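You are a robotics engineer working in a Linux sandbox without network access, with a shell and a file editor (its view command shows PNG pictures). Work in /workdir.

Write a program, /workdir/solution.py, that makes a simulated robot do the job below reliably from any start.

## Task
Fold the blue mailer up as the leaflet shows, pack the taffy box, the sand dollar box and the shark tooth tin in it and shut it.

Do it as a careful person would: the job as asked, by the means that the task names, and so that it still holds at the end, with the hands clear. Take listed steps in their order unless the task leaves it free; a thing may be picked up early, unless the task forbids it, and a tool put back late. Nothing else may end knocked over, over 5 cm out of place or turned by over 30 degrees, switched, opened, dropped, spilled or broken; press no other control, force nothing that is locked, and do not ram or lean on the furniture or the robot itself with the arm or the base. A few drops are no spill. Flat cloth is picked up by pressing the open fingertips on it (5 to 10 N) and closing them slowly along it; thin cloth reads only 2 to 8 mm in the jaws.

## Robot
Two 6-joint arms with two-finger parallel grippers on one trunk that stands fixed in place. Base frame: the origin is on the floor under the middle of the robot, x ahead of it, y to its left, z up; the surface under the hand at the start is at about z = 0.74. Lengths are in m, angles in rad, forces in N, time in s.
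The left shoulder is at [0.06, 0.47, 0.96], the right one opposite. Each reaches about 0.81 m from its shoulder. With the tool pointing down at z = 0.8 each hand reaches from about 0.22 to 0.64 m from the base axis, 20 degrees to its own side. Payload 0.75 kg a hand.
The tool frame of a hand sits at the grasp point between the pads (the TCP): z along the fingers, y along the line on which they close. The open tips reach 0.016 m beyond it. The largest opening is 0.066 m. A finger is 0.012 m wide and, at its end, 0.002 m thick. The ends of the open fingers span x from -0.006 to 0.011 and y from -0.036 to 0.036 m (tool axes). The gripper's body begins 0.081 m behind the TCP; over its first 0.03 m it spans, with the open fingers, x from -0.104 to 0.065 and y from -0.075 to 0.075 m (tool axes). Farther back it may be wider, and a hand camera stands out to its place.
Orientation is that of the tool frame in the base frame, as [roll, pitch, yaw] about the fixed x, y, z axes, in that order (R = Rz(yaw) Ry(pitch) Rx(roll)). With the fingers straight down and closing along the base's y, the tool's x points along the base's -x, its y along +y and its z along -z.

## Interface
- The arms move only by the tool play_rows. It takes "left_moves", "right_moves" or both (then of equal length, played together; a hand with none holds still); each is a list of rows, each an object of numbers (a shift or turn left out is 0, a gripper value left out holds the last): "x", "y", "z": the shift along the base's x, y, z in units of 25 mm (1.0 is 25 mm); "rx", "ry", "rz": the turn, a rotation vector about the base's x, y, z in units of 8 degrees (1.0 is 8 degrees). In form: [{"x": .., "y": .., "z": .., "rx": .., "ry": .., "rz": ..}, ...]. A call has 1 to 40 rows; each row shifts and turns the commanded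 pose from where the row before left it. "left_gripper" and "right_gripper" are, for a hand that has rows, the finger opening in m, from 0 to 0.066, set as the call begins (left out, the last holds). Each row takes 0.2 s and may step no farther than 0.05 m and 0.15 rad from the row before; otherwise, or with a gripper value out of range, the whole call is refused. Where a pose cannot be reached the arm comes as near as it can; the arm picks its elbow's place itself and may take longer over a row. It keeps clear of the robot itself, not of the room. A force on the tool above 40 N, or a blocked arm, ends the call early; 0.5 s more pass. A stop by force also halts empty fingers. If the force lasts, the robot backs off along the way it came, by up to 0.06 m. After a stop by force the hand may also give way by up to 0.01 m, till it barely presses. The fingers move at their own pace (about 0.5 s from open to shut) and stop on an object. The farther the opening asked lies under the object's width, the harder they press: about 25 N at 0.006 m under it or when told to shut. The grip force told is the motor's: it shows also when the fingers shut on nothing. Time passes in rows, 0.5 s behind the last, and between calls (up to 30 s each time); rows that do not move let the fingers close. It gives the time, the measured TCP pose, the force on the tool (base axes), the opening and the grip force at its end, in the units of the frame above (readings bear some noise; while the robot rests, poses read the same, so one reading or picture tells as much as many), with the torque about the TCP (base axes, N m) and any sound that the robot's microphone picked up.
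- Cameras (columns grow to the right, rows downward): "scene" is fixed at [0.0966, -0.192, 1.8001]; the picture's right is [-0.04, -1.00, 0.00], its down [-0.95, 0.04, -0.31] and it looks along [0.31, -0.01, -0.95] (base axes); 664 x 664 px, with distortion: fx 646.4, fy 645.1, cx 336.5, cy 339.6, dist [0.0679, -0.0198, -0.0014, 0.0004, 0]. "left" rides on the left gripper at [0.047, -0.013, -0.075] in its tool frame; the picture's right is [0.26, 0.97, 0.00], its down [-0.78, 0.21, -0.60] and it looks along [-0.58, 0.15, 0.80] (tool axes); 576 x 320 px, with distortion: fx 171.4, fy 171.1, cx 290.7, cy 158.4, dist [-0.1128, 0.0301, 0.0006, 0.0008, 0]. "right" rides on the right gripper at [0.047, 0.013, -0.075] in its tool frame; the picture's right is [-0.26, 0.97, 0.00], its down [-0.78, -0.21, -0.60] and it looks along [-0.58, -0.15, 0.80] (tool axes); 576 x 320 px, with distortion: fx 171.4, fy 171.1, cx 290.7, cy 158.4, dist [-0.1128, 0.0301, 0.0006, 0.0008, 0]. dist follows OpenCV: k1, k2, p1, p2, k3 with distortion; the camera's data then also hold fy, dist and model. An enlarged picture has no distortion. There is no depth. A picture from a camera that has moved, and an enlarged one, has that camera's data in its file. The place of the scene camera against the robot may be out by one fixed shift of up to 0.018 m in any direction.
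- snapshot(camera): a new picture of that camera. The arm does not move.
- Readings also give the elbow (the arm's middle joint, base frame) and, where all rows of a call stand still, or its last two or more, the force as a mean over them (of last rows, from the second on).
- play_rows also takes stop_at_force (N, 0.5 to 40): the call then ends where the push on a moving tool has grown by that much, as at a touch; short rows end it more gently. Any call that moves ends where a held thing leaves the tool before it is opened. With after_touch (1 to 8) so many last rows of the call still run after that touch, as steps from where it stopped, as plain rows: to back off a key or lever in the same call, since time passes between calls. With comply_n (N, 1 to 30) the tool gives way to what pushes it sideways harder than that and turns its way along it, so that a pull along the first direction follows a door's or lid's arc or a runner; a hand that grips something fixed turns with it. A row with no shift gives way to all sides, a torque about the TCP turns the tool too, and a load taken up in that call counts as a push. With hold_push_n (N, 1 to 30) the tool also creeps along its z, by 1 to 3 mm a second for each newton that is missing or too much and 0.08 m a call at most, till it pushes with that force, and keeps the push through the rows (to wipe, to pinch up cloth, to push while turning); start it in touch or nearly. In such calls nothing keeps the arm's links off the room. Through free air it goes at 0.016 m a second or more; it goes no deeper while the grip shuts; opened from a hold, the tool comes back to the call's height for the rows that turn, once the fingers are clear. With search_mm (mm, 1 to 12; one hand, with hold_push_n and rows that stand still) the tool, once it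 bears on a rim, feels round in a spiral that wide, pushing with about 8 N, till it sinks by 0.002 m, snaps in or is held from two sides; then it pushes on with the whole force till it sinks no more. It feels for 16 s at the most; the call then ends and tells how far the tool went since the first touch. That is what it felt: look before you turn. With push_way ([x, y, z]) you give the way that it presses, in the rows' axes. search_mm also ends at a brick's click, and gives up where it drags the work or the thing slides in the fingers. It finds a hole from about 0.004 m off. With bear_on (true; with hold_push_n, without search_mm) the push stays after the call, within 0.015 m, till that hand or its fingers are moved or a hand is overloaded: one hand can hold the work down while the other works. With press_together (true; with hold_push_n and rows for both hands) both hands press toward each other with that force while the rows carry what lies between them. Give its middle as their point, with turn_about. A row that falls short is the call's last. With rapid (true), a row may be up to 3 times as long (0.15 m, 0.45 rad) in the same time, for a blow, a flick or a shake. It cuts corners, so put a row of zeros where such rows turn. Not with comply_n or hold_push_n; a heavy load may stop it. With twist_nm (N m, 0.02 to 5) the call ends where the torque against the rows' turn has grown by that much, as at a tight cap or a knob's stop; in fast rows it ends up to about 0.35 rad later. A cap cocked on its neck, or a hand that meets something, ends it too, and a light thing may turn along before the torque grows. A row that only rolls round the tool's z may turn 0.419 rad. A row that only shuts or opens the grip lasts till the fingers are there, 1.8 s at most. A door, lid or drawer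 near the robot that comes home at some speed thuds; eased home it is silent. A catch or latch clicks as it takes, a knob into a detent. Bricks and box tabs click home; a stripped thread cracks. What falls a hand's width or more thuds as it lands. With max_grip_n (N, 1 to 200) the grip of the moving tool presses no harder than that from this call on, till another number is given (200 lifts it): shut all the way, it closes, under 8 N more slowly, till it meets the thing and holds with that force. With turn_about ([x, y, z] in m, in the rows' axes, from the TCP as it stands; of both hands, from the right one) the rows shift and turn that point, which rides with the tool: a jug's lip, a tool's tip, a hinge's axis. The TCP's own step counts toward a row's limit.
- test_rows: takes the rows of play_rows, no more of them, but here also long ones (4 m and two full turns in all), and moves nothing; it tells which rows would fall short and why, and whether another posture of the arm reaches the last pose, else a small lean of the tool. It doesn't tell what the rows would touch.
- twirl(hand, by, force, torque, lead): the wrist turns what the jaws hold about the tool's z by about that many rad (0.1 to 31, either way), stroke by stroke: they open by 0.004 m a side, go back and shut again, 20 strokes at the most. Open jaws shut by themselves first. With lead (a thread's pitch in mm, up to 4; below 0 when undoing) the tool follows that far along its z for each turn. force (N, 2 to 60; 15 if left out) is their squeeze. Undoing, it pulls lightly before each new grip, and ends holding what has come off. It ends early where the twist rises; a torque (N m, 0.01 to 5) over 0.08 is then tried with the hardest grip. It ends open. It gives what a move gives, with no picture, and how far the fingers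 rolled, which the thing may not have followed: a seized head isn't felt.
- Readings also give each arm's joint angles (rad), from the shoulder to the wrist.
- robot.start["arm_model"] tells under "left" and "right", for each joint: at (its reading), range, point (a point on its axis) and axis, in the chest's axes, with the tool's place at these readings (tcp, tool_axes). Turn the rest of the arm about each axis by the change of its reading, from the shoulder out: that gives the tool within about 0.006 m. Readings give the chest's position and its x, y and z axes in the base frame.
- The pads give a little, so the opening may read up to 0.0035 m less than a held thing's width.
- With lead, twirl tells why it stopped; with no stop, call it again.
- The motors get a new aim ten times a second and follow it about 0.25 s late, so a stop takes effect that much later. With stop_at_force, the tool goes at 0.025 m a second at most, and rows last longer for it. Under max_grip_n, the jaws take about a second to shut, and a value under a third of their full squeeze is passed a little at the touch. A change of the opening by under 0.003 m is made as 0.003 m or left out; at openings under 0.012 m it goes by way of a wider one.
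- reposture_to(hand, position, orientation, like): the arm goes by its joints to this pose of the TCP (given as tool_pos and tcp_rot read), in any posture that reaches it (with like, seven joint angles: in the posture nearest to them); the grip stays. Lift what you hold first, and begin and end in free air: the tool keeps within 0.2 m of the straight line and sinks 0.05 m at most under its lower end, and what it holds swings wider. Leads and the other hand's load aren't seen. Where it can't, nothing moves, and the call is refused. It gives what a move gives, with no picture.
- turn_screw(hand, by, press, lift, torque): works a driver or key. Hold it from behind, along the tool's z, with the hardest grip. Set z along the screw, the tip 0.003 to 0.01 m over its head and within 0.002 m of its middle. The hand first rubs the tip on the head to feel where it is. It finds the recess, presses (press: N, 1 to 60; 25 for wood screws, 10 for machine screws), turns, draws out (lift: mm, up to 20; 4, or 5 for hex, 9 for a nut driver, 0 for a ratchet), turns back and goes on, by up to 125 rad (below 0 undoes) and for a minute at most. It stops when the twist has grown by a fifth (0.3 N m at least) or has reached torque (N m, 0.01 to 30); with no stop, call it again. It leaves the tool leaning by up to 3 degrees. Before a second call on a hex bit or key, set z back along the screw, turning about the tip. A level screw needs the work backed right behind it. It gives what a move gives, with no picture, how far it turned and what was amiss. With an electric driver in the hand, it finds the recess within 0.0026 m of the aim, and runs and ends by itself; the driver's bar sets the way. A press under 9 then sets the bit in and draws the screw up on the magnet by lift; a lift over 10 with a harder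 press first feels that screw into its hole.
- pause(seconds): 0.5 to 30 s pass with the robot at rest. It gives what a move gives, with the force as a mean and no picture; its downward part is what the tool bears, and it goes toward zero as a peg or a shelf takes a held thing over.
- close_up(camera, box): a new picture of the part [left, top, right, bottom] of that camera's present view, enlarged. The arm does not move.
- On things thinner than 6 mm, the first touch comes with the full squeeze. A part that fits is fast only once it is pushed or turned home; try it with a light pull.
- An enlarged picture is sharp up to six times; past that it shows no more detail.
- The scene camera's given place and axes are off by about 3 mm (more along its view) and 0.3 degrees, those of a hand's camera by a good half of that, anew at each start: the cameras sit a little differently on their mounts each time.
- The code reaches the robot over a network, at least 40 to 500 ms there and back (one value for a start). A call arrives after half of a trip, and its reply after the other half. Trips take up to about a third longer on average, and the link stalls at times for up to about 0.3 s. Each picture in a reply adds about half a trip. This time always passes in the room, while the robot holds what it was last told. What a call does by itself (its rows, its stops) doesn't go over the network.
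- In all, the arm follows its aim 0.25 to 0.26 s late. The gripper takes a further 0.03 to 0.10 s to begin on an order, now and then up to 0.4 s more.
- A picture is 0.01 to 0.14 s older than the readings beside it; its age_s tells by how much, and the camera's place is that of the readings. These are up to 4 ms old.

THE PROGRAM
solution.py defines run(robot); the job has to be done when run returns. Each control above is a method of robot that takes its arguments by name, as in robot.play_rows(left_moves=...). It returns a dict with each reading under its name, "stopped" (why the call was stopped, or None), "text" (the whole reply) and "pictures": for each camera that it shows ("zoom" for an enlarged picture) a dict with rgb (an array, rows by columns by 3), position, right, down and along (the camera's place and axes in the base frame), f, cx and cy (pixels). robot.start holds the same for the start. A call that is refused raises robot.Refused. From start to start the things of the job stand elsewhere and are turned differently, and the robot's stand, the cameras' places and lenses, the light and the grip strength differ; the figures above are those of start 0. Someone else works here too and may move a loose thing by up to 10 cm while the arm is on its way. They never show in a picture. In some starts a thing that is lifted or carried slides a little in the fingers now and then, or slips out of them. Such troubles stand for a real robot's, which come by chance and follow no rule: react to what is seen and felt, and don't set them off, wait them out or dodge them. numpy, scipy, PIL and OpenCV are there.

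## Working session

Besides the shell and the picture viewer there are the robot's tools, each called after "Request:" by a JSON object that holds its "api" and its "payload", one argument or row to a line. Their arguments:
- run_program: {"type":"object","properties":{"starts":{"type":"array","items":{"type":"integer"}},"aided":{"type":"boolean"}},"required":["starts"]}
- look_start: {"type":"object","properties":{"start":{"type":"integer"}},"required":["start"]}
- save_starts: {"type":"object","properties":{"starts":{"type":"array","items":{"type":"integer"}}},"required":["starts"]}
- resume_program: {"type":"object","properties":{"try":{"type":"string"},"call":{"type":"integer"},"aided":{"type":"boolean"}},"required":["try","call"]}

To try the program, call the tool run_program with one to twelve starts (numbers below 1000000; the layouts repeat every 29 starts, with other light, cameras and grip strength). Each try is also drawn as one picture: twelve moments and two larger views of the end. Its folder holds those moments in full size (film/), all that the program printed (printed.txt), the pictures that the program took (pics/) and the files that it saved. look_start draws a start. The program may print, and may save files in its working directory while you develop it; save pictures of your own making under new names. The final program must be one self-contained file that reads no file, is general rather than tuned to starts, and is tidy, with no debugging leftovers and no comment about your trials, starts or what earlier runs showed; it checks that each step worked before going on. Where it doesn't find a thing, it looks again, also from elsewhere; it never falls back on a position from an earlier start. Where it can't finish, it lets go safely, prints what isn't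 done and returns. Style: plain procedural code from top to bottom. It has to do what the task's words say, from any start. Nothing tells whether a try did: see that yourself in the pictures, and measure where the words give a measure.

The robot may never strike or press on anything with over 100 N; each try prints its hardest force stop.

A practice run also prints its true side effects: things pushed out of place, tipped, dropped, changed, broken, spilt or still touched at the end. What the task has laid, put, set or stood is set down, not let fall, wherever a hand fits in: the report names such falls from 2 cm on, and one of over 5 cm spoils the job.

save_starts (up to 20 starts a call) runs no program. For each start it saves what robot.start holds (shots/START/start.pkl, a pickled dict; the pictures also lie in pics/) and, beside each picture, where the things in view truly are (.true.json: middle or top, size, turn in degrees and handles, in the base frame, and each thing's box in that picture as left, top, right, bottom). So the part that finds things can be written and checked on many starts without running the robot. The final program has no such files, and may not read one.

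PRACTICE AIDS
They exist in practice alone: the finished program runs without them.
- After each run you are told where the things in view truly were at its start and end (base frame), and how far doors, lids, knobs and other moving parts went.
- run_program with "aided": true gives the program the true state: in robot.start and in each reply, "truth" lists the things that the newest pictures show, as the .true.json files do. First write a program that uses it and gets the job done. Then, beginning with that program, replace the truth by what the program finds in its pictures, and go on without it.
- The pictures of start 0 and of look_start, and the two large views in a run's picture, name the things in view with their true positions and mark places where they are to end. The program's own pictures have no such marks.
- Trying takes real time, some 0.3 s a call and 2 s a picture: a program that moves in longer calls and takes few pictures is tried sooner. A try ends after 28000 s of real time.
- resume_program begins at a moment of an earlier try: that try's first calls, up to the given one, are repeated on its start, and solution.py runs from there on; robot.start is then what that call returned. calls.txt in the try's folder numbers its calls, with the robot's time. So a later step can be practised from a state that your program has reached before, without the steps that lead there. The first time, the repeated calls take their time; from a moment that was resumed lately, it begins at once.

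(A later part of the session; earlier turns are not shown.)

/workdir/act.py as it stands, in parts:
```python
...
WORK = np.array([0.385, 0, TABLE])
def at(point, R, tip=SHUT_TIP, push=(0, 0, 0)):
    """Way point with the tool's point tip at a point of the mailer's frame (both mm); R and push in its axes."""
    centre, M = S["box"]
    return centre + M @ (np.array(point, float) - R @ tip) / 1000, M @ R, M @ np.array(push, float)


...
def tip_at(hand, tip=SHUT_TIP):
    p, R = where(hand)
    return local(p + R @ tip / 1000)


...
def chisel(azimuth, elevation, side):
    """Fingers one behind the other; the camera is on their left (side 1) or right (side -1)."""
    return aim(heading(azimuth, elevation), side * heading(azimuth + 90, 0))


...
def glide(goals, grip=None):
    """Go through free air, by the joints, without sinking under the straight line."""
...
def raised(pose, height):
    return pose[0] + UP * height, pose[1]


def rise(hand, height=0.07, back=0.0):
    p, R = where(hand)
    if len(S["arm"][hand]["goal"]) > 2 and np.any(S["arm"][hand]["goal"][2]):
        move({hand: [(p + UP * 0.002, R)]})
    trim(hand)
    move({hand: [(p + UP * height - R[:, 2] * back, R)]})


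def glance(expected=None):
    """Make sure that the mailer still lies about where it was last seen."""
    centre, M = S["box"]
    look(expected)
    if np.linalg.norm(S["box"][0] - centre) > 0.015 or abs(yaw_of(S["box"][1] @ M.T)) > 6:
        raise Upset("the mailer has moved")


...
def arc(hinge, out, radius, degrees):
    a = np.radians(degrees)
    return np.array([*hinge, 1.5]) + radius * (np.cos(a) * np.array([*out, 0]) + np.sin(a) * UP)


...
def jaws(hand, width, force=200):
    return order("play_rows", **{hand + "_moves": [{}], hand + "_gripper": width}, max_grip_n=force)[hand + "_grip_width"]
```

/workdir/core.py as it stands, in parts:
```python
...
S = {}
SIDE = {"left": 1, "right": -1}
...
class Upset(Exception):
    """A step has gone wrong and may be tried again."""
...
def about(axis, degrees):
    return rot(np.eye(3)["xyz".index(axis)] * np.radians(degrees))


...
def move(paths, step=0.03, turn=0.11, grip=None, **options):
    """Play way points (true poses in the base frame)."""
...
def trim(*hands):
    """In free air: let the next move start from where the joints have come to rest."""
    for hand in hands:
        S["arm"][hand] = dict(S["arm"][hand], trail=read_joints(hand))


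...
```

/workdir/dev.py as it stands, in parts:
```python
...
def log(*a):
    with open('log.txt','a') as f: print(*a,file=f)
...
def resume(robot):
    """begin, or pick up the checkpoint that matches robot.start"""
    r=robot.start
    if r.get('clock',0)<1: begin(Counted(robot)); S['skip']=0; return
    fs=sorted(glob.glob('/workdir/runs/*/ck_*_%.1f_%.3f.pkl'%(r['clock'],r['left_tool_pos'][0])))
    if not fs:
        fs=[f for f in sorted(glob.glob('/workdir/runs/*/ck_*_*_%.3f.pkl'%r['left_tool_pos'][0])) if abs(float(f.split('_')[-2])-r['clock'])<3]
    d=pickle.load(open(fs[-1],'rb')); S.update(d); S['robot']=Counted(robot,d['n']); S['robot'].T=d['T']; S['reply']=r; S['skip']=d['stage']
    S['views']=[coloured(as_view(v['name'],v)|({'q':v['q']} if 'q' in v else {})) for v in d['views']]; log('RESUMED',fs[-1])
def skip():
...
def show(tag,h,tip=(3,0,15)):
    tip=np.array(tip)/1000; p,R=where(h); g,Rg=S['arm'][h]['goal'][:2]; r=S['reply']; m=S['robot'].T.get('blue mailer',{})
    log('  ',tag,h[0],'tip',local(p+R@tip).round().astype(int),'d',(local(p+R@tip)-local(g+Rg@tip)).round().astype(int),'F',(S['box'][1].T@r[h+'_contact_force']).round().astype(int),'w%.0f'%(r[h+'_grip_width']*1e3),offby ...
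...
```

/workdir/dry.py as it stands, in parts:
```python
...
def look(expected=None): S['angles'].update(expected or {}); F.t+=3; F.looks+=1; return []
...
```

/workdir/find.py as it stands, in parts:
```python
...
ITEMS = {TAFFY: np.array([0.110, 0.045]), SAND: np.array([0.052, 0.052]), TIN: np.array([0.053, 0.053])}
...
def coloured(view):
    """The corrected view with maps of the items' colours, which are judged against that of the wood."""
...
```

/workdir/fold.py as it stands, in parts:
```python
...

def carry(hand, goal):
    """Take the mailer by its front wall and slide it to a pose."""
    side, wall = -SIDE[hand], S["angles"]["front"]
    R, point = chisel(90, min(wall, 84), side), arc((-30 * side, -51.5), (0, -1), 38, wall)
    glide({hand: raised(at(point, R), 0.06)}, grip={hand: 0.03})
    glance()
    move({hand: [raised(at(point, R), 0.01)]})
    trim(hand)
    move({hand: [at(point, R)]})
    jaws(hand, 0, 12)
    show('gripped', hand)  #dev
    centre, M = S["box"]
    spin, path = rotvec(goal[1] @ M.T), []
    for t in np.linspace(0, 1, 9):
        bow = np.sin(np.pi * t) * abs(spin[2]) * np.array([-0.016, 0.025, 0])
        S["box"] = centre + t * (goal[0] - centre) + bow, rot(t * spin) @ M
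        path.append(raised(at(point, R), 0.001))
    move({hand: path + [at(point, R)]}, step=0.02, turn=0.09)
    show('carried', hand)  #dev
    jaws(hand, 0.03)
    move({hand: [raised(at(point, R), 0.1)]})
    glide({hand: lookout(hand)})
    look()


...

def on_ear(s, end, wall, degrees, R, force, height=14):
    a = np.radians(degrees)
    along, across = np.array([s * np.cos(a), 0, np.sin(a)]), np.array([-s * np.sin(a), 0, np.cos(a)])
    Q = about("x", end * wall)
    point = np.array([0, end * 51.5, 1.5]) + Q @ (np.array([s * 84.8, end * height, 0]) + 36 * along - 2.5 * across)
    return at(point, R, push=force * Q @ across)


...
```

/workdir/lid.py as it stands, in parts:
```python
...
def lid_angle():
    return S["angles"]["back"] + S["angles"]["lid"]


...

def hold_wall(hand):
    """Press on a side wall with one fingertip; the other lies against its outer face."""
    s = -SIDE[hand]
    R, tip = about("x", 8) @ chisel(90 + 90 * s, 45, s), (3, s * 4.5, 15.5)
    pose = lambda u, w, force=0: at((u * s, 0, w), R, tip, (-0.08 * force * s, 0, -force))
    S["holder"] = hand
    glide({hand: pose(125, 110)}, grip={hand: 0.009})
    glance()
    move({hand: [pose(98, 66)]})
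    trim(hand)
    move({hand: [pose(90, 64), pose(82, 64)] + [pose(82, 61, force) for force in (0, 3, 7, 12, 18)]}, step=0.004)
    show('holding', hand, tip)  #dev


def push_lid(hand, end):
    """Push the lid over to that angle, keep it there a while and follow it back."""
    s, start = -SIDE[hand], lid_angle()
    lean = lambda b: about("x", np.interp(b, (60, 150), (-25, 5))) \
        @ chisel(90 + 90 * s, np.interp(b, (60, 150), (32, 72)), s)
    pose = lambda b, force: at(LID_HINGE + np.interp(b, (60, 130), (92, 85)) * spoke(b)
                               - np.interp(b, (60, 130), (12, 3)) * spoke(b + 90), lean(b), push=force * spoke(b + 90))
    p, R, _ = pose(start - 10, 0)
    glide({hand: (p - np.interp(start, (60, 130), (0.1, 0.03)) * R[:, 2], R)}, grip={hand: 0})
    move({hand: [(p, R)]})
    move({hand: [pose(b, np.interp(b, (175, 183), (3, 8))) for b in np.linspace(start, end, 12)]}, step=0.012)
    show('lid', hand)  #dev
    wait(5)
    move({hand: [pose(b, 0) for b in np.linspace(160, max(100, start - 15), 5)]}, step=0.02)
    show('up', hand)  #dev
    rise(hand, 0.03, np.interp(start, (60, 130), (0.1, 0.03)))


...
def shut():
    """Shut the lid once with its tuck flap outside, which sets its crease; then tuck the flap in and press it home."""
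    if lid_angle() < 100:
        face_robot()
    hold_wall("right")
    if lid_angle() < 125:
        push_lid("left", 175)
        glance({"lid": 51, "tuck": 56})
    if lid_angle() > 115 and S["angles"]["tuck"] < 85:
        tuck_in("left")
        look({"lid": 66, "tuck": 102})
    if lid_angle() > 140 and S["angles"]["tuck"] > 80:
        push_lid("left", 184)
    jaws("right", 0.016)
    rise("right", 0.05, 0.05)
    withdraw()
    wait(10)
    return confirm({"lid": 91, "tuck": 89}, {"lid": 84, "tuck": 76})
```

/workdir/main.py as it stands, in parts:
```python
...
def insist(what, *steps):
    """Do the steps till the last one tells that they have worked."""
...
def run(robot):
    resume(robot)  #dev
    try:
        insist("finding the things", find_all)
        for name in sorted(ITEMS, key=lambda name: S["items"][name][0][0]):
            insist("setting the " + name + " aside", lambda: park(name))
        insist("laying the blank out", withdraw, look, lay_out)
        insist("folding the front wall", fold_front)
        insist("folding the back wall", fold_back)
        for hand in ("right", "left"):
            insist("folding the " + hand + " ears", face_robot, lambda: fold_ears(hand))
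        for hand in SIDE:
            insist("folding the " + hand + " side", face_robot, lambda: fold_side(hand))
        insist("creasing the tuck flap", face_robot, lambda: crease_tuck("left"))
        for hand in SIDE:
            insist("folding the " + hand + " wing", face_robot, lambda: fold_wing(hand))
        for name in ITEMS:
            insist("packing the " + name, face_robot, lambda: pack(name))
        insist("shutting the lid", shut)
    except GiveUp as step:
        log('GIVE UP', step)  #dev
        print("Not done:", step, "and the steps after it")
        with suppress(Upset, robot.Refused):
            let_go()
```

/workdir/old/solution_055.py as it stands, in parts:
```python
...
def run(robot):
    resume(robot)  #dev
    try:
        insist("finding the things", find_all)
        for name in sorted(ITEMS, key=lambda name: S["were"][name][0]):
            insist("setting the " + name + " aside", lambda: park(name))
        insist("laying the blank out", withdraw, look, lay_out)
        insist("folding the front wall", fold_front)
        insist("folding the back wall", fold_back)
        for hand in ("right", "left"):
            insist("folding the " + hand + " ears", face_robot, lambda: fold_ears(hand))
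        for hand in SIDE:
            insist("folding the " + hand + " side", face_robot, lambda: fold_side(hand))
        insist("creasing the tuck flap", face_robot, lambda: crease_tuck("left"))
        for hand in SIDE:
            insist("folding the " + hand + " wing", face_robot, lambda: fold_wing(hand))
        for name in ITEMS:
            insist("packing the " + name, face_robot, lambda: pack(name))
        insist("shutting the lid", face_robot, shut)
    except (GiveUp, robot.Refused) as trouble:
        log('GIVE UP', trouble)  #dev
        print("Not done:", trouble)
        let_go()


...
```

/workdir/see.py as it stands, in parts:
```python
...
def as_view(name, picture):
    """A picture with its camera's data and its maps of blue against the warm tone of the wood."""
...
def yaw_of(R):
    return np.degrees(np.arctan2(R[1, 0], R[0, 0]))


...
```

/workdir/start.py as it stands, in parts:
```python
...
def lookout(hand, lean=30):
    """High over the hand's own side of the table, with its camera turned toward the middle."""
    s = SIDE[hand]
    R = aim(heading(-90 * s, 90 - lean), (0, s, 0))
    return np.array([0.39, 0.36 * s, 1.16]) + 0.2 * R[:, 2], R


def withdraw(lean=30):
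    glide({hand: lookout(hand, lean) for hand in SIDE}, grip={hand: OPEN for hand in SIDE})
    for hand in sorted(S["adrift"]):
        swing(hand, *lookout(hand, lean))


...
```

```bash
cd /workdir; cp -r lid.py old/lid_2.py; cp fold.py old/fold_2.py; python3 - <<'E'
s=open('lid.py').read()
a=s.index('def hold_wall(hand):'); b=s.index('def push_lid')
s=s[:a]+s[b:]
s=s.replace('''    if lid_angle() < 100:
        face_robot()
    hold_wall("right")
''','''    hold_walls(["right"], 18)
''')
open('lid.py','w').write(s)
s=open('main.py').read()
s=s.replace('insist("shutting the lid", shut)','insist("shutting the lid", face_robot, shut)')
open('main.py','w').write(s)
s=open('fold.py').read()
a=s.index('def carry(hand, goal):'); b=s.index('def on_ear')
s=s[:a]+'''def way_home(bow=0):
    """Poses of the mailer from where it lies to its place of work; while it turns, it bows out that far."""
    centre, M = S["box"]
    turn = askew()
    return [(centre + t * (WORK - centre) + np.sin(np.pi * t) * abs(np.radians(turn)) * bow, about("z", -t * turn) @ M)
            for t in np.linspace(0, 1, 9)]


def askew():
    return yaw_of(about("z", 90) @ S["box"][1])


def carry(hand):
    """Take the mailer by its front wall and slide it to its place."""
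    side, wall = -SIDE[hand], S["angles"]["front"]
    R, point = chisel(90, min(wall, 84), side), arc((-30 * side, -51.5), (0, -1), 38, wall)
    glide({hand: raised(at(point, R), 0.06)}, grip={hand: 0.03})
    glance()
    move({hand: [raised(at(point, R), 0.01)]})
    trim(hand)
    move({hand: [at(point, R)]})
    jaws(hand, 0, 12)
    show('gripped', hand)  #dev
    path = []
    for S["box"] in way_home(np.array([-0.016, 0.025, 0])):
        path.append(raised(at(point, R), 0.001))
    move({hand: path + [at(point, R)]}, step=0.02, turn=0.09)
    show('carried', hand)  #dev
    jaws(hand, 0.03)
    move({hand: [raised(at(point, R), 0.1)]})
    glide({hand: lookout(hand)})


def on_wall(hand, u, w, force=0):
    """Way point with the upper fingertip at a finished side wall; on its top, the other lies against its outer face."""
    s = -SIDE[hand]
    R = about("z", np.clip(-askew(), -20, 20)) @ about("x", 8) @ chisel(90 + 90 * s, 35, s)
    return at((u * s, 0, w), R, (3, s * 6, 15.5), (-0.08 * force * s, 0, -force))


def hold_walls(hands, force):
    """Press on the tops of the side walls."""
    S["holder"] = hands[0]
    glide({hand: on_wall(hand, 125, 110) for hand in hands}, grip=dict.fromkeys(hands, 0.012))
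    glance()
    move({hand: [on_wall(hand, 100, 68)] for hand in hands})
    trim(*hands)
    move({hand: [on_wall(hand, 91, 67), on_wall(hand, 82, 67)]
          + [on_wall(hand, 82, 61, k * force) for k in (0, 0.15, 0.4, 0.7, 1)] for hand in hands}, step=0.004)
    for hand in hands: show('holding', hand, (3, -SIDE[hand] * 6, 15.5))  #dev
    if any(tip_at(hand)[2] < 47 for hand in hands):
        raise Upset("a finger has missed the wall")


def leave_walls(hands):
    move({hand: [on_wall(hand, 84, 63)] * 3 for hand in hands}, grip=dict.fromkeys(hands, 0.018))
    move({hand: [on_wall(hand, 100, 75), on_wall(hand, 135, 130)] for hand in hands})
    withdraw()


def steer():
    """Slide the mailer to its place with a hand on each side wall, which keeps them clear of the lid."""
    hands = list(SIDE)
    hold_walls(hands, 7)
    paths = {hand: [] for hand in hands}
    for S["box"] in way_home():
        for hand in hands:
            paths[hand].append(on_wall(hand, 82, 61, 7))
    move(paths, step=0.01, turn=0.05)
    for hand in hands: show('steered', hand, (3, -SIDE[hand] * 6, 15.5))  #dev
    leave_walls(hands)


def face_robot():
    """Bring the mailer to where each hand has a side of it, with the lid away from the robot."""
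    for _ in range(4):
        if abs(askew()) < 6 and np.linalg.norm(S["box"][0] - WORK) < 0.02:
            return True
        withdraw()
        if abs(askew()) < 50 and all(S["angles"].get(side + " wing", 0) > 70 for side in SIDE):
            steer()
        else:
            carry("right" if askew() > 0 else "left")
        look()
    raise Upset("the mailer doesn't slide")


'''+s[b:]
open('fold.py','w').write(s)
s=open('lid.py').read()
s=s.replace('''    jaws("right", 0.016)
    rise("right", 0.05, 0.05)
    withdraw()
''','''    leave_walls(["right"])
''')
open('lid.py','w').write(s)
E
cat mk; sed -n '/^def shut/,$p' lid.py
```

```text
#!/bin/bash
cd /workdir; cat "$@" > solution.py; python3 -m py_compile solution.py
def shut():
    """Shut the lid once with its tuck flap outside, which sets its crease; then tuck the flap in and press it home."""
    hold_walls(["right"], 18)
    if lid_angle() < 125:
        push_lid("left", 175)
        glance({"lid": 51, "tuck": 56})
    if lid_angle() > 115 and S["angles"]["tuck"] < 85:
        tuck_in("left")
        look({"lid": 66, "tuck": 102})
    if lid_angle() > 140 and S["angles"]["tuck"] > 80:
        push_lid("left", 184)
    leave_walls(["right"])
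    wait(10)
    return confirm({"lid": 91, "tuck": 89}, {"lid": 84, "tuck": 76})
```

```bash
cd /workdir; python3 - <<'E'
s=open('fold.py').read()
s=s.replace('''    for S["box"] in way_home(np.array([-0.016, 0.025, 0])):
''','''    for pose in way_home(np.array([-0.016, 0.025, 0])):
        S["box"] = pose
''').replace('''    for S["box"] in way_home():
''','''    for pose in way_home():
        S["box"] = pose
''')
open('fold.py','w').write(s)
E
cat > e32.py <<'E'

_shut=shut; _way=way_home; TESTS=[(0.0,0.09,30,0),(-0.08,0.0,-10,125),(0.07,-0.06,-40,0),(-0.06,-0.05,35,0)]
def shut():
    global way_home
    while TESTS:
        dx,dy,turn,lid=TESTS.pop(0); log('TEST',dx,dy,turn,lid)
        if lid:
            hold_walls(['right'],18); push_lid('left',lid); leave_walls(['right']); look({'lid':10})
        c,M=S['box']
        way_home=lambda: [(c+t*np.array([dx,dy,0]),about('z',t*turn)@M) for t in np.linspace(0,1,9)]
        try: steer()
        finally: way_home=_way
        look(); log('  at',S['box'][0]-WORK,askew()); face_robot(); log('  at',S['box'][0]-WORK,askew())
    return _shut()
E
./B e32.py; python3 dry.py 21 | sed -n '/shutting/,$p'; grep -h "CKPT packing the shark" runs/066_*/log.txt; ls -d runs/066*
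```

```text
-- shutting the lid t=875
282 run:1666 shut:1689 steer:1330 {'l box': (-19, 'dummy/Lid')}
290 shut:1691 face_robot:1342 steer:1330 {'r box': (-14, 'rail/rW')}
300 run:1666 shut:1686 push_lid:1560 {'l box': (-3, 'dummy/Tuck')}
323 run:1666 shut:1689 steer:1330 {'l q2': 65}
324 shut:1689 steer:1332 leave_walls:1316 {'l q2': 64}
329 face_robot:1342 steer:1324 hold_walls:1306 {'l q2': 65}
330 face_robot:1342 steer:1324 hold_walls:1308 {'l q2': 65}
331 shut:1691 face_robot:1342 steer:1330 {'l q2': 65}
340 shut:1689 steer:1332 leave_walls:1317 {'l wristx': np.float64(0.187)}
341 leave_walls:1318 withdraw:835 glide:749 {'l wristx': np.float64(0.2)}
343 steer:1324 hold_walls:1304 glide:749 {'l wristx': np.float64(0.193)}
344 face_robot:1342 steer:1324 hold_walls:1306 {'l wristx': np.float64(0.203)}
355 shut:1692 shut:1590 push_lid:1557 {'l box': (-7, 'rail/Tuck')}
356 shut:1692 shut:1590 push_lid:1560 {'l box': (-2, 'rail/Tuck')}
dry: calls 375 looks 62 time 1230
CKPT packing the shark tooth tin 545 t=1036
CKPT packing the shark tooth tin 577 t=875
CKPT packing the shark tooth tin 595 t=962
runs/066_start3002
runs/066_start3005
runs/066_start3008
```

Request:
{"api": "resume_program", "payload": {
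  "try": "066_start3005",
  "call": 577,
  "aided": true
}}

```text
start 3005: the program crashed; ended at 875 s after 0 calls; force stops 0; side effects: none; picture: runs/067_start3005/film.png
truly, at the start (base frame, m): blue mailer middle [0.316, -0.068, 0.741], turned -102.0 degrees; taffy box middle [0.525, 0.178, 0.748], turned 147.0 degrees; blue mailer inside top [0.32, -0.069, 0.743], turned -102.0 degrees; sand dollar box middle [0.64, -0.143, 0.748], turned 126.0 degrees; shark tooth tin middle [0.401, -0.276, 0.748], turned 128.0 degrees; blue mailer left wall top middle [0.348, 0.078, 0.741], turned to -0.0 degrees (shut 90.0, open 0.0); blue mailer left inner wall middle [0.354, 0.109, 0.741], turned to -0.0 degrees (shut 90.0, open 0.0); blue mailer left outer wall middle [0.341, 0.047, 0.741], turned to -0.0 degrees (shut 90.0, open 0.0); blue mailer left front ear middle [0.261, 0.054, 0.741], turned to -0.0 degrees (shut 90.0, open 0.0); blue mailer left back ear middle [0.416, 0.02, 0.741], turned to 0.0 degrees (shut 90.0, open 0.0); blue mailer right back ear middle [0.37, -0.19, 0.741], turned to 0.0 degrees (shut 90.0, open 0.0); blue mailer right lid wing middle [0.451, -0.198, 0.741], turned to 0.0 degrees (shut 90.0, open 0.0); blue mailer right inner wall middle [0.277, -0.245, 0.741], turned to -0.0 degrees (shut 90.0, open 0.0); blue mailer right wall top middle [0.284, -0.215, 0.741], turned to -0.0 degrees (shut 90.0, open 0.0); blue mailer front wall middle [0.237, -0.051, 0.741], turned to 0.0 degrees (shut 90.0, open 0.0); blue mailer left lid wing middle [0.493, -0.007, 0.741], turned to 0.0 degrees (shut 90.0, open 0.0)
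truly, at the end (base frame, m): blue mailer middle [0.398, 0.003, 0.741], turned -89.0 degrees; taffy box middle [0.396, 0.003, 0.751], turned -89.0 degrees; blue mailer inside top [0.402, 0.003, 0.743], turned -89.0 degrees; sand dollar box middle [0.393, 0.03, 0.767], turned 2.0 degrees; shark tooth tin middle [0.398, -0.026, 0.767], turned 10.0 degrees; blue mailer right lid wing middle [0.458, -0.07, 0.854], turned to 97.6 degrees (shut 90.0, open 0.0); blue mailer left lid wing middle [0.454, 0.079, 0.854], turned to 97.5 degrees (shut 90.0, open 0.0); blue mailer right wall top middle [0.4, -0.082, 0.799], turned to 93.0 degrees (shut 90.0, open 0.0); blue mailer left wall top middle [0.396, 0.088, 0.8], turned to 81.4 degrees (shut 90.0, open 0.0); blue mailer right outer wall middle [0.4, -0.085, 0.771], turned to 89.5 degrees (shut 90.0, open 0.0); blue mailer right front ear middle [0.371, -0.083, 0.769], turned to 89.4 degrees (shut 90.0, open 0.0); blue mailer right inner wall middle [0.4, -0.078, 0.771], turned to 86.3 degrees (shut 90.0, open 0.0); blue mailer left outer wall middle [0.396, 0.092, 0.771], turned to 89.6 degrees (shut 90.0, open 0.0); blue mailer right back ear middle [0.43, -0.081, 0.769], turned to 89.4 degrees (shut 90.0, open 0.0); blue mailer left inner wall middle [0.396, 0.084, 0.772], turned to 97.8 degrees (shut 90.0, open 0.0); blue mailer left front ear middle [0.367, 0.087, 0.769], turned to 89.4 degrees (shut 90.0, open 0.0)
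truly, parts that move: blue mailer left wall top turns from 90 (shut) to 0 (open) degrees: -0 at the start, -0 to 95.3 on the way, 81.4 at the end; blue mailer left inner wall turns from 90 (shut) to 0 (open) degrees: -0 at the start, -0.1 to 110.6 on the way, 97.8 at the end; blue mailer left outer wall turns from 90 (shut) to 0 (open) degrees: -0 at the start, -0 to 90.3 on the way, 89.6 at the end; blue mailer left front ear turns from 90 (shut) to 0 (open) degrees: -0 at the start, -29 to 157.3 on the way, 89.4 at the end; blue mailer left back ear turns from 90 (shut) to 0 (open) degrees: 0 at the start, -36.9 to 150.1 on the way, 89.4 at the end; blue mailer right back ear turns from 90 (shut) to 0 (open) degrees: 0 at the start, -36.9 to 154.2 on the way, 89.4 at the end; blue mailer right lid wing turns from 90 (shut) to 0 (open) degrees: 0 at the start, 0 to 171.2 on the way, 97.6 at the end; blue mailer right inner wall turns from 90 (shut) to 0 (open) degrees: -0 at the start, -0.1 to 110.2 on the way, 86.3 at the end
Traceback (most recent call last):
  File "solution.py", line 1676, in run
    try: _run(robot)
         ~~~~^^^^^^^
  File "solution.py", line 1649, in run
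    resume(robot)  #dev
    ~~~~~~^^^^^^^
  File "solution.py", line 253, in resume
    d=pickle.load(open(fs[-1],'rb')); S.update(d); S['robot']=Counted(robot,d['n']); S['robot'].T=d['T']; S['reply']=r; S['skip']=d['stage']
                       ~~^^^^
IndexError: list index out of range
```

```bash
cd /workdir; for d in runs/066_*; do echo $d $(grep -h "CKPT packing the shark" $d/log.txt); ls $d | grep ck_5; done
```

```text
runs/066_start3002 CKPT packing the shark tooth tin 545 t=1036
ck_517_966.8_0.386.pkl
ck_545_1036.1_0.386.pkl
ck_592_1139.5_0.386.pkl
runs/066_start3005 CKPT packing the shark tooth tin 577 t=875
ck_511_756.2_0.389.pkl
ck_533_796.4_0.389.pkl
ck_555_836.5_0.387.pkl
ck_577_875.2_0.388.pkl
runs/066_start3008 CKPT packing the shark tooth tin 595 t=962
ck_509_800.4_0.383.pkl
ck_529_836.3_0.383.pkl
ck_551_878.8_0.381.pkl
ck_573_921.1_0.381.pkl
ck_595_962.2_0.381.pkl
```

```bash
cd /workdir; python3 - <<'E'
s=open('dev.py').read()
s=s.replace('''        fs=[f for f in sorted(glob.glob('/workdir/runs/*/ck_*_*_%.3f.pkl'%r['left_tool_pos'][0])) if abs(float(f.split('_')[-2])-r['clock'])<3]''','''        log('inexact',r['clock'],r['left_tool_pos'])
        fs=sorted(glob.glob('/workdir/runs/*/ck_*.pkl'),key=lambda f:-abs(float(f.split('_')[-2])-r['clock'])-300*abs(float(f.split('_')[-1][:-4])-r['left_tool_pos'][0]))''')
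s=s.replace('''    S['views']=[coloured(as_view(v['name'],v)|({'q':v['q']} if 'q' in v else {})) for v in d['views']]; log(''','''    log(''')
open('dev.py','w').write(s)
E
./B e32.py
```

```text
(no output)
```

Request:
{"api": "resume_program", "payload": {
  "try": "066_start3005",
  "call": 577,
  "aided": true
}}

```text
start 3005: the program crashed; ended at 875 s after 0 calls; force stops 0; side effects: none; picture: runs/068_start3005/film.png
truly, at the start (base frame, m): blue mailer middle [0.316, -0.068, 0.741], turned -102.0 degrees; taffy box middle [0.525, 0.178, 0.748], turned 147.0 degrees; blue mailer inside top [0.32, -0.069, 0.743], turned -102.0 degrees; sand dollar box middle [0.64, -0.143, 0.748], turned 126.0 degrees; shark tooth tin middle [0.401, -0.276, 0.748], turned 128.0 degrees; blue mailer left wall top middle [0.348, 0.078, 0.741], turned to -0.0 degrees (shut 90.0, open 0.0); blue mailer left inner wall middle [0.354, 0.109, 0.741], turned to -0.0 degrees (shut 90.0, open 0.0); blue mailer left outer wall middle [0.341, 0.047, 0.741], turned to -0.0 degrees (shut 90.0, open 0.0); blue mailer left front ear middle [0.261, 0.054, 0.741], turned to -0.0 degrees (shut 90.0, open 0.0); blue mailer left back ear middle [0.416, 0.02, 0.741], turned to 0.0 degrees (shut 90.0, open 0.0); blue mailer right back ear middle [0.37, -0.19, 0.741], turned to 0.0 degrees (shut 90.0, open 0.0); blue mailer right lid wing middle [0.451, -0.198, 0.741], turned to 0.0 degrees (shut 90.0, open 0.0); blue mailer right inner wall middle [0.277, -0.245, 0.741], turned to -0.0 degrees (shut 90.0, open 0.0); blue mailer right wall top middle [0.284, -0.215, 0.741], turned to -0.0 degrees (shut 90.0, open 0.0); blue mailer front wall middle [0.237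, -0.051, 0.741], turned to 0.0 degrees (shut 90.0, open 0.0); blue mailer left lid wing middle [0.493, -0.007, 0.741], turned to 0.0 degrees (shut 90.0, open 0.0)
truly, at the end (base frame, m): blue mailer middle [0.398, 0.003, 0.741], turned -89.0 degrees; taffy box middle [0.396, 0.003, 0.751], turned -89.0 degrees; blue mailer inside top [0.402, 0.003, 0.743], turned -89.0 degrees; sand dollar box middle [0.393, 0.03, 0.767], turned 2.0 degrees; shark tooth tin middle [0.398, -0.026, 0.767], turned 10.0 degrees; blue mailer right lid wing middle [0.458, -0.07, 0.854], turned to 97.6 degrees (shut 90.0, open 0.0); blue mailer left lid wing middle [0.454, 0.079, 0.854], turned to 97.5 degrees (shut 90.0, open 0.0); blue mailer right wall top middle [0.4, -0.082, 0.799], turned to 93.0 degrees (shut 90.0, open 0.0); blue mailer left wall top middle [0.396, 0.088, 0.8], turned to 81.4 degrees (shut 90.0, open 0.0); blue mailer right outer wall middle [0.4, -0.085, 0.771], turned to 89.5 degrees (shut 90.0, open 0.0); blue mailer right inner wall middle [0.4, -0.078, 0.771], turned to 86.3 degrees (shut 90.0, open 0.0); blue mailer left outer wall middle [0.396, 0.092, 0.771], turned to 89.6 degrees (shut 90.0, open 0.0); blue mailer left inner wall middle [0.396, 0.084, 0.772], turned to 97.8 degrees (shut 90.0, open 0.0); blue mailer tuck flap middle [0.485, 0.005, 0.909], turned to 58.3 degrees (shut 90.0, open 0.0); blue mailer lid middle [0.474, 0.005, 0.843], turned to -27.4 degrees (shut 90.0, open 0.0); blue mailer front wall middle [0.346, 0.002, 0.77], turned to 89.3 degrees (shut 90.0, open 0.0)
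truly, parts that move: blue mailer left wall top turns from 90 (shut) to 0 (open) degrees: -0 at the start, -0 to 81.4 on the way, 81.4 at the end; blue mailer left inner wall turns from 90 (shut) to 0 (open) degrees: -0 at the start, -0 to 97.8 on the way, 97.8 at the end; blue mailer left outer wall turns from 90 (shut) to 0 (open) degrees: -0 at the start, -0 to 89.6 on the way, 89.6 at the end; blue mailer left front ear turns from 90 (shut) to 0 (open) degrees: -0 at the start, -0 to -0 on the way, -0 at the end; blue mailer left back ear turns from 90 (shut) to 0 (open) degrees: 0 at the start, 0 to 0 on the way, 0 at the end; blue mailer right back ear turns from 90 (shut) to 0 (open) degrees: 0 at the start, 0 to 0 on the way, 0 at the end; blue mailer right lid wing turns from 90 (shut) to 0 (open) degrees: 0 at the start, 0 to 97.6 on the way, 97.6 at the end; blue mailer right inner wall turns from 90 (shut) to 0 (open) degrees: -0 at the start, -0 to 86.3 on the way, 86.3 at the end
Traceback (most recent call last):
  File "solution.py", line 1677, in run
    try: _run(robot)
         ~~~~^^^^^^^
  File "solution.py", line 1650, in run
    resume(robot)  #dev
    ~~~~~~^^^^^^^
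  File "solution.py", line 253, in resume
    fs=sorted(glob.glob('/workdir/runs/*/ck_*.pkl'),key=lambda f:-abs(float(f.split('_')[-2])-r['clock'])-300*abs(float(f.split('_')[-1][:-4])-r['left_tool_pos'][0]))
  File "solution.py", line 253, in <lambda>
    fs=sorted(glob.glob('/workdir/runs/*/ck_*.pkl'),key=lambda f:-abs(float(f.split('_')[-2])-r['clock'])-300*abs(float(f.split('_')[-1][:-4])-r['left_tool_pos'][0]))
                                                                      ~~~~~^^^^^^^^^^^^^^^^^^
ValueError: could not convert string to float: 'start219/ck'
```

```bash
cd /workdir; cat runs/068_start3005/log.txt; sed -i "s#glob.glob('/workdir/runs/\*/ck_\*.pkl'),key#glob.glob('/workdir/runs/0[5-9]*/ck_*_*_*.pkl')+glob.glob('/workdir/runs/1*/ck_*_*_*.pkl'),key#" dev.py; ./B e32.py; python3 - <<'E'
import glob
for f in glob.glob('/workdir/runs/0[5-9]*/ck_*_*_*.pkl'): float(f.split('_')[-2]), float(f.split('_')[-1][:-4])
print('ok')
E
```

```text
inexact 875.2 [0.3874, 0.2677, 0.9908]
ok
```

Request:
{"api": "resume_program", "payload": {
  "try": "066_start3005",
  "call": 577,
  "aided": true
}}

```text
start 3005: the program crashed; ended at 875 s after 0 calls; force stops 0; side effects: none; picture: runs/069_start3005/film.png
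truly, at the start (base frame, m): blue mailer middle [0.316, -0.068, 0.741], turned -102.0 degrees; taffy box middle [0.525, 0.178, 0.748], turned 147.0 degrees; blue mailer inside top [0.32, -0.069, 0.743], turned -102.0 degrees; sand dollar box middle [0.64, -0.143, 0.748], turned 126.0 degrees; shark tooth tin middle [0.401, -0.276, 0.748], turned 128.0 degrees; blue mailer left wall top middle [0.348, 0.078, 0.741], turned to -0.0 degrees (shut 90.0, open 0.0); blue mailer left inner wall middle [0.354, 0.109, 0.741], turned to -0.0 degrees (shut 90.0, open 0.0); blue mailer left outer wall middle [0.341, 0.047, 0.741], turned to -0.0 degrees (shut 90.0, open 0.0); blue mailer left front ear middle [0.261, 0.054, 0.741], turned to -0.0 degrees (shut 90.0, open 0.0); blue mailer left back ear middle [0.416, 0.02, 0.741], turned to 0.0 degrees (shut 90.0, open 0.0); blue mailer right back ear middle [0.37, -0.19, 0.741], turned to 0.0 degrees (shut 90.0, open 0.0); blue mailer right lid wing middle [0.451, -0.198, 0.741], turned to 0.0 degrees (shut 90.0, open 0.0); blue mailer right inner wall middle [0.277, -0.245, 0.741], turned to -0.0 degrees (shut 90.0, open 0.0); blue mailer right wall top middle [0.284, -0.215, 0.741], turned to -0.0 degrees (shut 90.0, open 0.0); blue mailer front wall middle [0.237, -0.051, 0.741], turned to 0.0 degrees (shut 90.0, open 0.0); blue mailer left lid wing middle [0.493, -0.007, 0.741], turned to 0.0 degrees (shut 90.0, open 0.0)
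truly, at the end (base frame, m): blue mailer middle [0.398, 0.003, 0.741], turned -89.0 degrees; taffy box middle [0.396, 0.003, 0.751], turned -89.0 degrees; blue mailer inside top [0.402, 0.003, 0.743], turned -89.0 degrees; sand dollar box middle [0.393, 0.03, 0.767], turned 2.0 degrees; shark tooth tin middle [0.398, -0.026, 0.767], turned 10.0 degrees; blue mailer right lid wing middle [0.458, -0.07, 0.854], turned to 97.6 degrees (shut 90.0, open 0.0); blue mailer left lid wing middle [0.454, 0.079, 0.854], turned to 97.5 degrees (shut 90.0, open 0.0); blue mailer right wall top middle [0.4, -0.082, 0.799], turned to 93.0 degrees (shut 90.0, open 0.0); blue mailer left wall top middle [0.396, 0.088, 0.8], turned to 81.4 degrees (shut 90.0, open 0.0); blue mailer right outer wall middle [0.4, -0.085, 0.771], turned to 89.5 degrees (shut 90.0, open 0.0); blue mailer right inner wall middle [0.4, -0.078, 0.771], turned to 86.3 degrees (shut 90.0, open 0.0); blue mailer left outer wall middle [0.396, 0.092, 0.771], turned to 89.6 degrees (shut 90.0, open 0.0); blue mailer left inner wall middle [0.396, 0.084, 0.772], turned to 97.8 degrees (shut 90.0, open 0.0); blue mailer tuck flap middle [0.485, 0.005, 0.909], turned to 58.3 degrees (shut 90.0, open 0.0); blue mailer lid middle [0.474, 0.005, 0.843], turned to -27.4 degrees (shut 90.0, open 0.0); blue mailer front wall middle [0.346, 0.002, 0.77], turned to 89.3 degrees (shut 90.0, open 0.0)
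truly, parts that move: blue mailer left wall top turns from 90 (shut) to 0 (open) degrees: -0 at the start, -0 to 81.4 on the way, 81.4 at the end; blue mailer left inner wall turns from 90 (shut) to 0 (open) degrees: -0 at the start, -0 to 97.8 on the way, 97.8 at the end; blue mailer left outer wall turns from 90 (shut) to 0 (open) degrees: -0 at the start, -0 to 89.6 on the way, 89.6 at the end; blue mailer left front ear turns from 90 (shut) to 0 (open) degrees: -0 at the start, -0 to -0 on the way, -0 at the end; blue mailer left back ear turns from 90 (shut) to 0 (open) degrees: 0 at the start, 0 to 0 on the way, 0 at the end; blue mailer right back ear turns from 90 (shut) to 0 (open) degrees: 0 at the start, 0 to 0 on the way, 0 at the end; blue mailer right lid wing turns from 90 (shut) to 0 (open) degrees: 0 at the start, 0 to 97.6 on the way, 97.6 at the end; blue mailer right inner wall turns from 90 (shut) to 0 (open) degrees: -0 at the start, -0 to 86.3 on the way, 86.3 at the end
Traceback (most recent call last):
  File "solution.py", line 1677, in run
    try: _run(robot)
         ~~~~^^^^^^^
  File "solution.py", line 1653, in run
    for name in sorted(ITEMS, key=lambda name: S["items"][name][0][0]):
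                ~~~~~~^^^^^^^^^^^^^^^^^^^^^^^^^^^^^^^^^^^^^^^^^^^^^^^^
  File "solution.py", line 1653, in <lambda>
    for name in sorted(ITEMS, key=lambda name: S["items"][name][0][0]):
                                               ~~~~~~~~~~^^^^^^
KeyError: 'taffy box'
```

```bash
cd /workdir; python3 - <<'E'
s=open('main.py').read()
s=s.replace('''        for name in sorted(ITEMS, key=lambda name: S["items"][name][0][0]):
''','''        had = dict(S["items"]); S["items"].update({n: (np.zeros(3), 0) for n in ITEMS if had.get(n) is None and S['skip'] > 3})  #dev
        for name in sorted(ITEMS, key=lambda name: S["items"][name][0][0]):
            if S['skip'] > 3: S["items"] = had  #dev
''')
open('main.py','w').write(s)
E
./B e32.py; python3 dry.py 21 | tail -1; ./F; ./B e32.py
```

```text
dry: calls 375 looks 62 time 1230
unused ['run'] dups []
undefined set()
1528 lines; long: []
```

Request:
{"api": "resume_program", "payload": {
  "try": "066_start3005",
  "call": 577,
  "aided": true
}}

```text
start 3005: the program ran to its end; ended at 1394 s after 334 calls; force stops 0; side effects: none; picture: runs/070_start3005/film.png
truly, at the start (base frame, m): blue mailer middle [0.316, -0.068, 0.741], turned -102.0 degrees; taffy box middle [0.525, 0.178, 0.748], turned 147.0 degrees; blue mailer inside top [0.32, -0.069, 0.743], turned -102.0 degrees; sand dollar box middle [0.64, -0.143, 0.748], turned 126.0 degrees; shark tooth tin middle [0.401, -0.276, 0.748], turned 128.0 degrees; blue mailer left wall top middle [0.348, 0.078, 0.741], turned to -0.0 degrees (shut 90.0, open 0.0); blue mailer left inner wall middle [0.354, 0.109, 0.741], turned to -0.0 degrees (shut 90.0, open 0.0); blue mailer left outer wall middle [0.341, 0.047, 0.741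], turned to -0.0 degrees (shut 90.0, open 0.0); blue mailer left front ear middle [0.261, 0.054, 0.741], turned to -0.0 degrees (shut 90.0, open 0.0); blue mailer left back ear middle [0.416, 0.02, 0.741], turned to 0.0 degrees (shut 90.0, open 0.0); blue mailer right back ear middle [0.37, -0.19, 0.741], turned to 0.0 degrees (shut 90.0, open 0.0); blue mailer right lid wing middle [0.451, -0.198, 0.741], turned to 0.0 degrees (shut 90.0, open 0.0); blue mailer right inner wall middle [0.277, -0.245, 0.741], turned to -0.0 degrees (shut 90.0, open 0.0); blue mailer right wall top middle [0.284, -0.215, 0.741], turned to -0.0 degrees (shut 90.0, open 0.0); blue mailer front wall middle [0.237, -0.051, 0.741], turned to 0.0 degrees (shut 90.0, open 0.0); blue mailer left lid wing middle [0.493, -0.007, 0.741], turned to 0.0 degrees (shut 90.0, open 0.0)
truly, at the end (base frame, m): blue mailer middle [0.38, -0.004, 0.742], turned -85.0 degrees; blue mailer right wall top middle [0.388, -0.089, 0.799], turned to 95.0 degrees (shut 90.0, open 0.0); blue mailer left wall top middle [0.372, 0.081, 0.799], turned to 93.5 degrees (shut 90.0, open 0.0); blue mailer right outer wall middle [0.388, -0.092, 0.771], turned to 89.5 degrees (shut 90.0, open 0.0); blue mailer left outer wall middle [0.372, 0.084, 0.771], turned to 89.5 degrees (shut 90.0, open 0.0); blue mailer right front ear middle [0.359, -0.092, 0.769], turned to 89.4 degrees (shut 90.0, open 0.0); blue mailer right inner wall middle [0.387, -0.085, 0.771], turned to 84.3 degrees (shut 90.0, open 0.0); blue mailer right lid wing middle [0.388, -0.078, 0.776], turned to 96.6 degrees (shut 90.0, open 0.0); blue mailer left inner wall middle [0.373, 0.077, 0.771], turned to 85.8 degrees (shut 90.0, open 0.0); blue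 mailer left lid wing middle [0.374, 0.07, 0.776], turned to 96.5 degrees (shut 90.0, open 0.0); blue mailer left front ear middle [0.343, 0.078, 0.769], turned to 89.4 degrees (shut 90.0, open 0.0); blue mailer lid middle [0.38, -0.004, 0.797], turned to 91.4 degrees (shut 90.0, open 0.0); blue mailer front wall middle [0.328, -0.009, 0.77], turned to 89.3 degrees (shut 90.0, open 0.0); blue mailer tuck flap middle [0.331, -0.009, 0.769], turned to 88.1 degrees (shut 90.0, open 0.0); blue mailer back wall middle [0.431, 0.0, 0.771], turned to 91.2 degrees (shut 90.0, open 0.0); leaflet middle [0.736, -0.474, 0.873], turned -95.0 degrees
truly, parts that move: blue mailer left wall top turns from 90 (shut) to 0 (open) degrees: -0 at the start, -0 to 94.9 on the way, 93.5 at the end; blue mailer left inner wall turns from 90 (shut) to 0 (open) degrees: -0 at the start, -0 to 97.8 on the way, 85.8 at the end; blue mailer left outer wall turns from 90 (shut) to 0 (open) degrees: -0 at the start, -0 to 90.5 on the way, 89.5 at the end; blue mailer left front ear turns from 90 (shut) to 0 (open) degrees: -0 at the start, -0 to 90 on the way, 89.4 at the end; blue mailer left back ear turns from 90 (shut) to 0 (open) degrees: 0 at the start, 0 to 0 on the way, 0 at the end; blue mailer right back ear turns from 90 (shut) to 0 (open) degrees: 0 at the start, 0 to 0 on the way, 0 at the end; blue mailer right lid wing turns from 90 (shut) to 0 (open) degrees: 0 at the start, 0 to 97.6 on the way, 96.6 at the end; blue mailer right inner wall turns from 90 (shut) to 0 (open) degrees: -0 at the start, -0 to 86.3 on the way, 84.3 at the end
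shutting the lid: the mailer doesn't slide
shutting the lid: the mailer doesn't slide
shutting the lid: a finger has missed the wall
```

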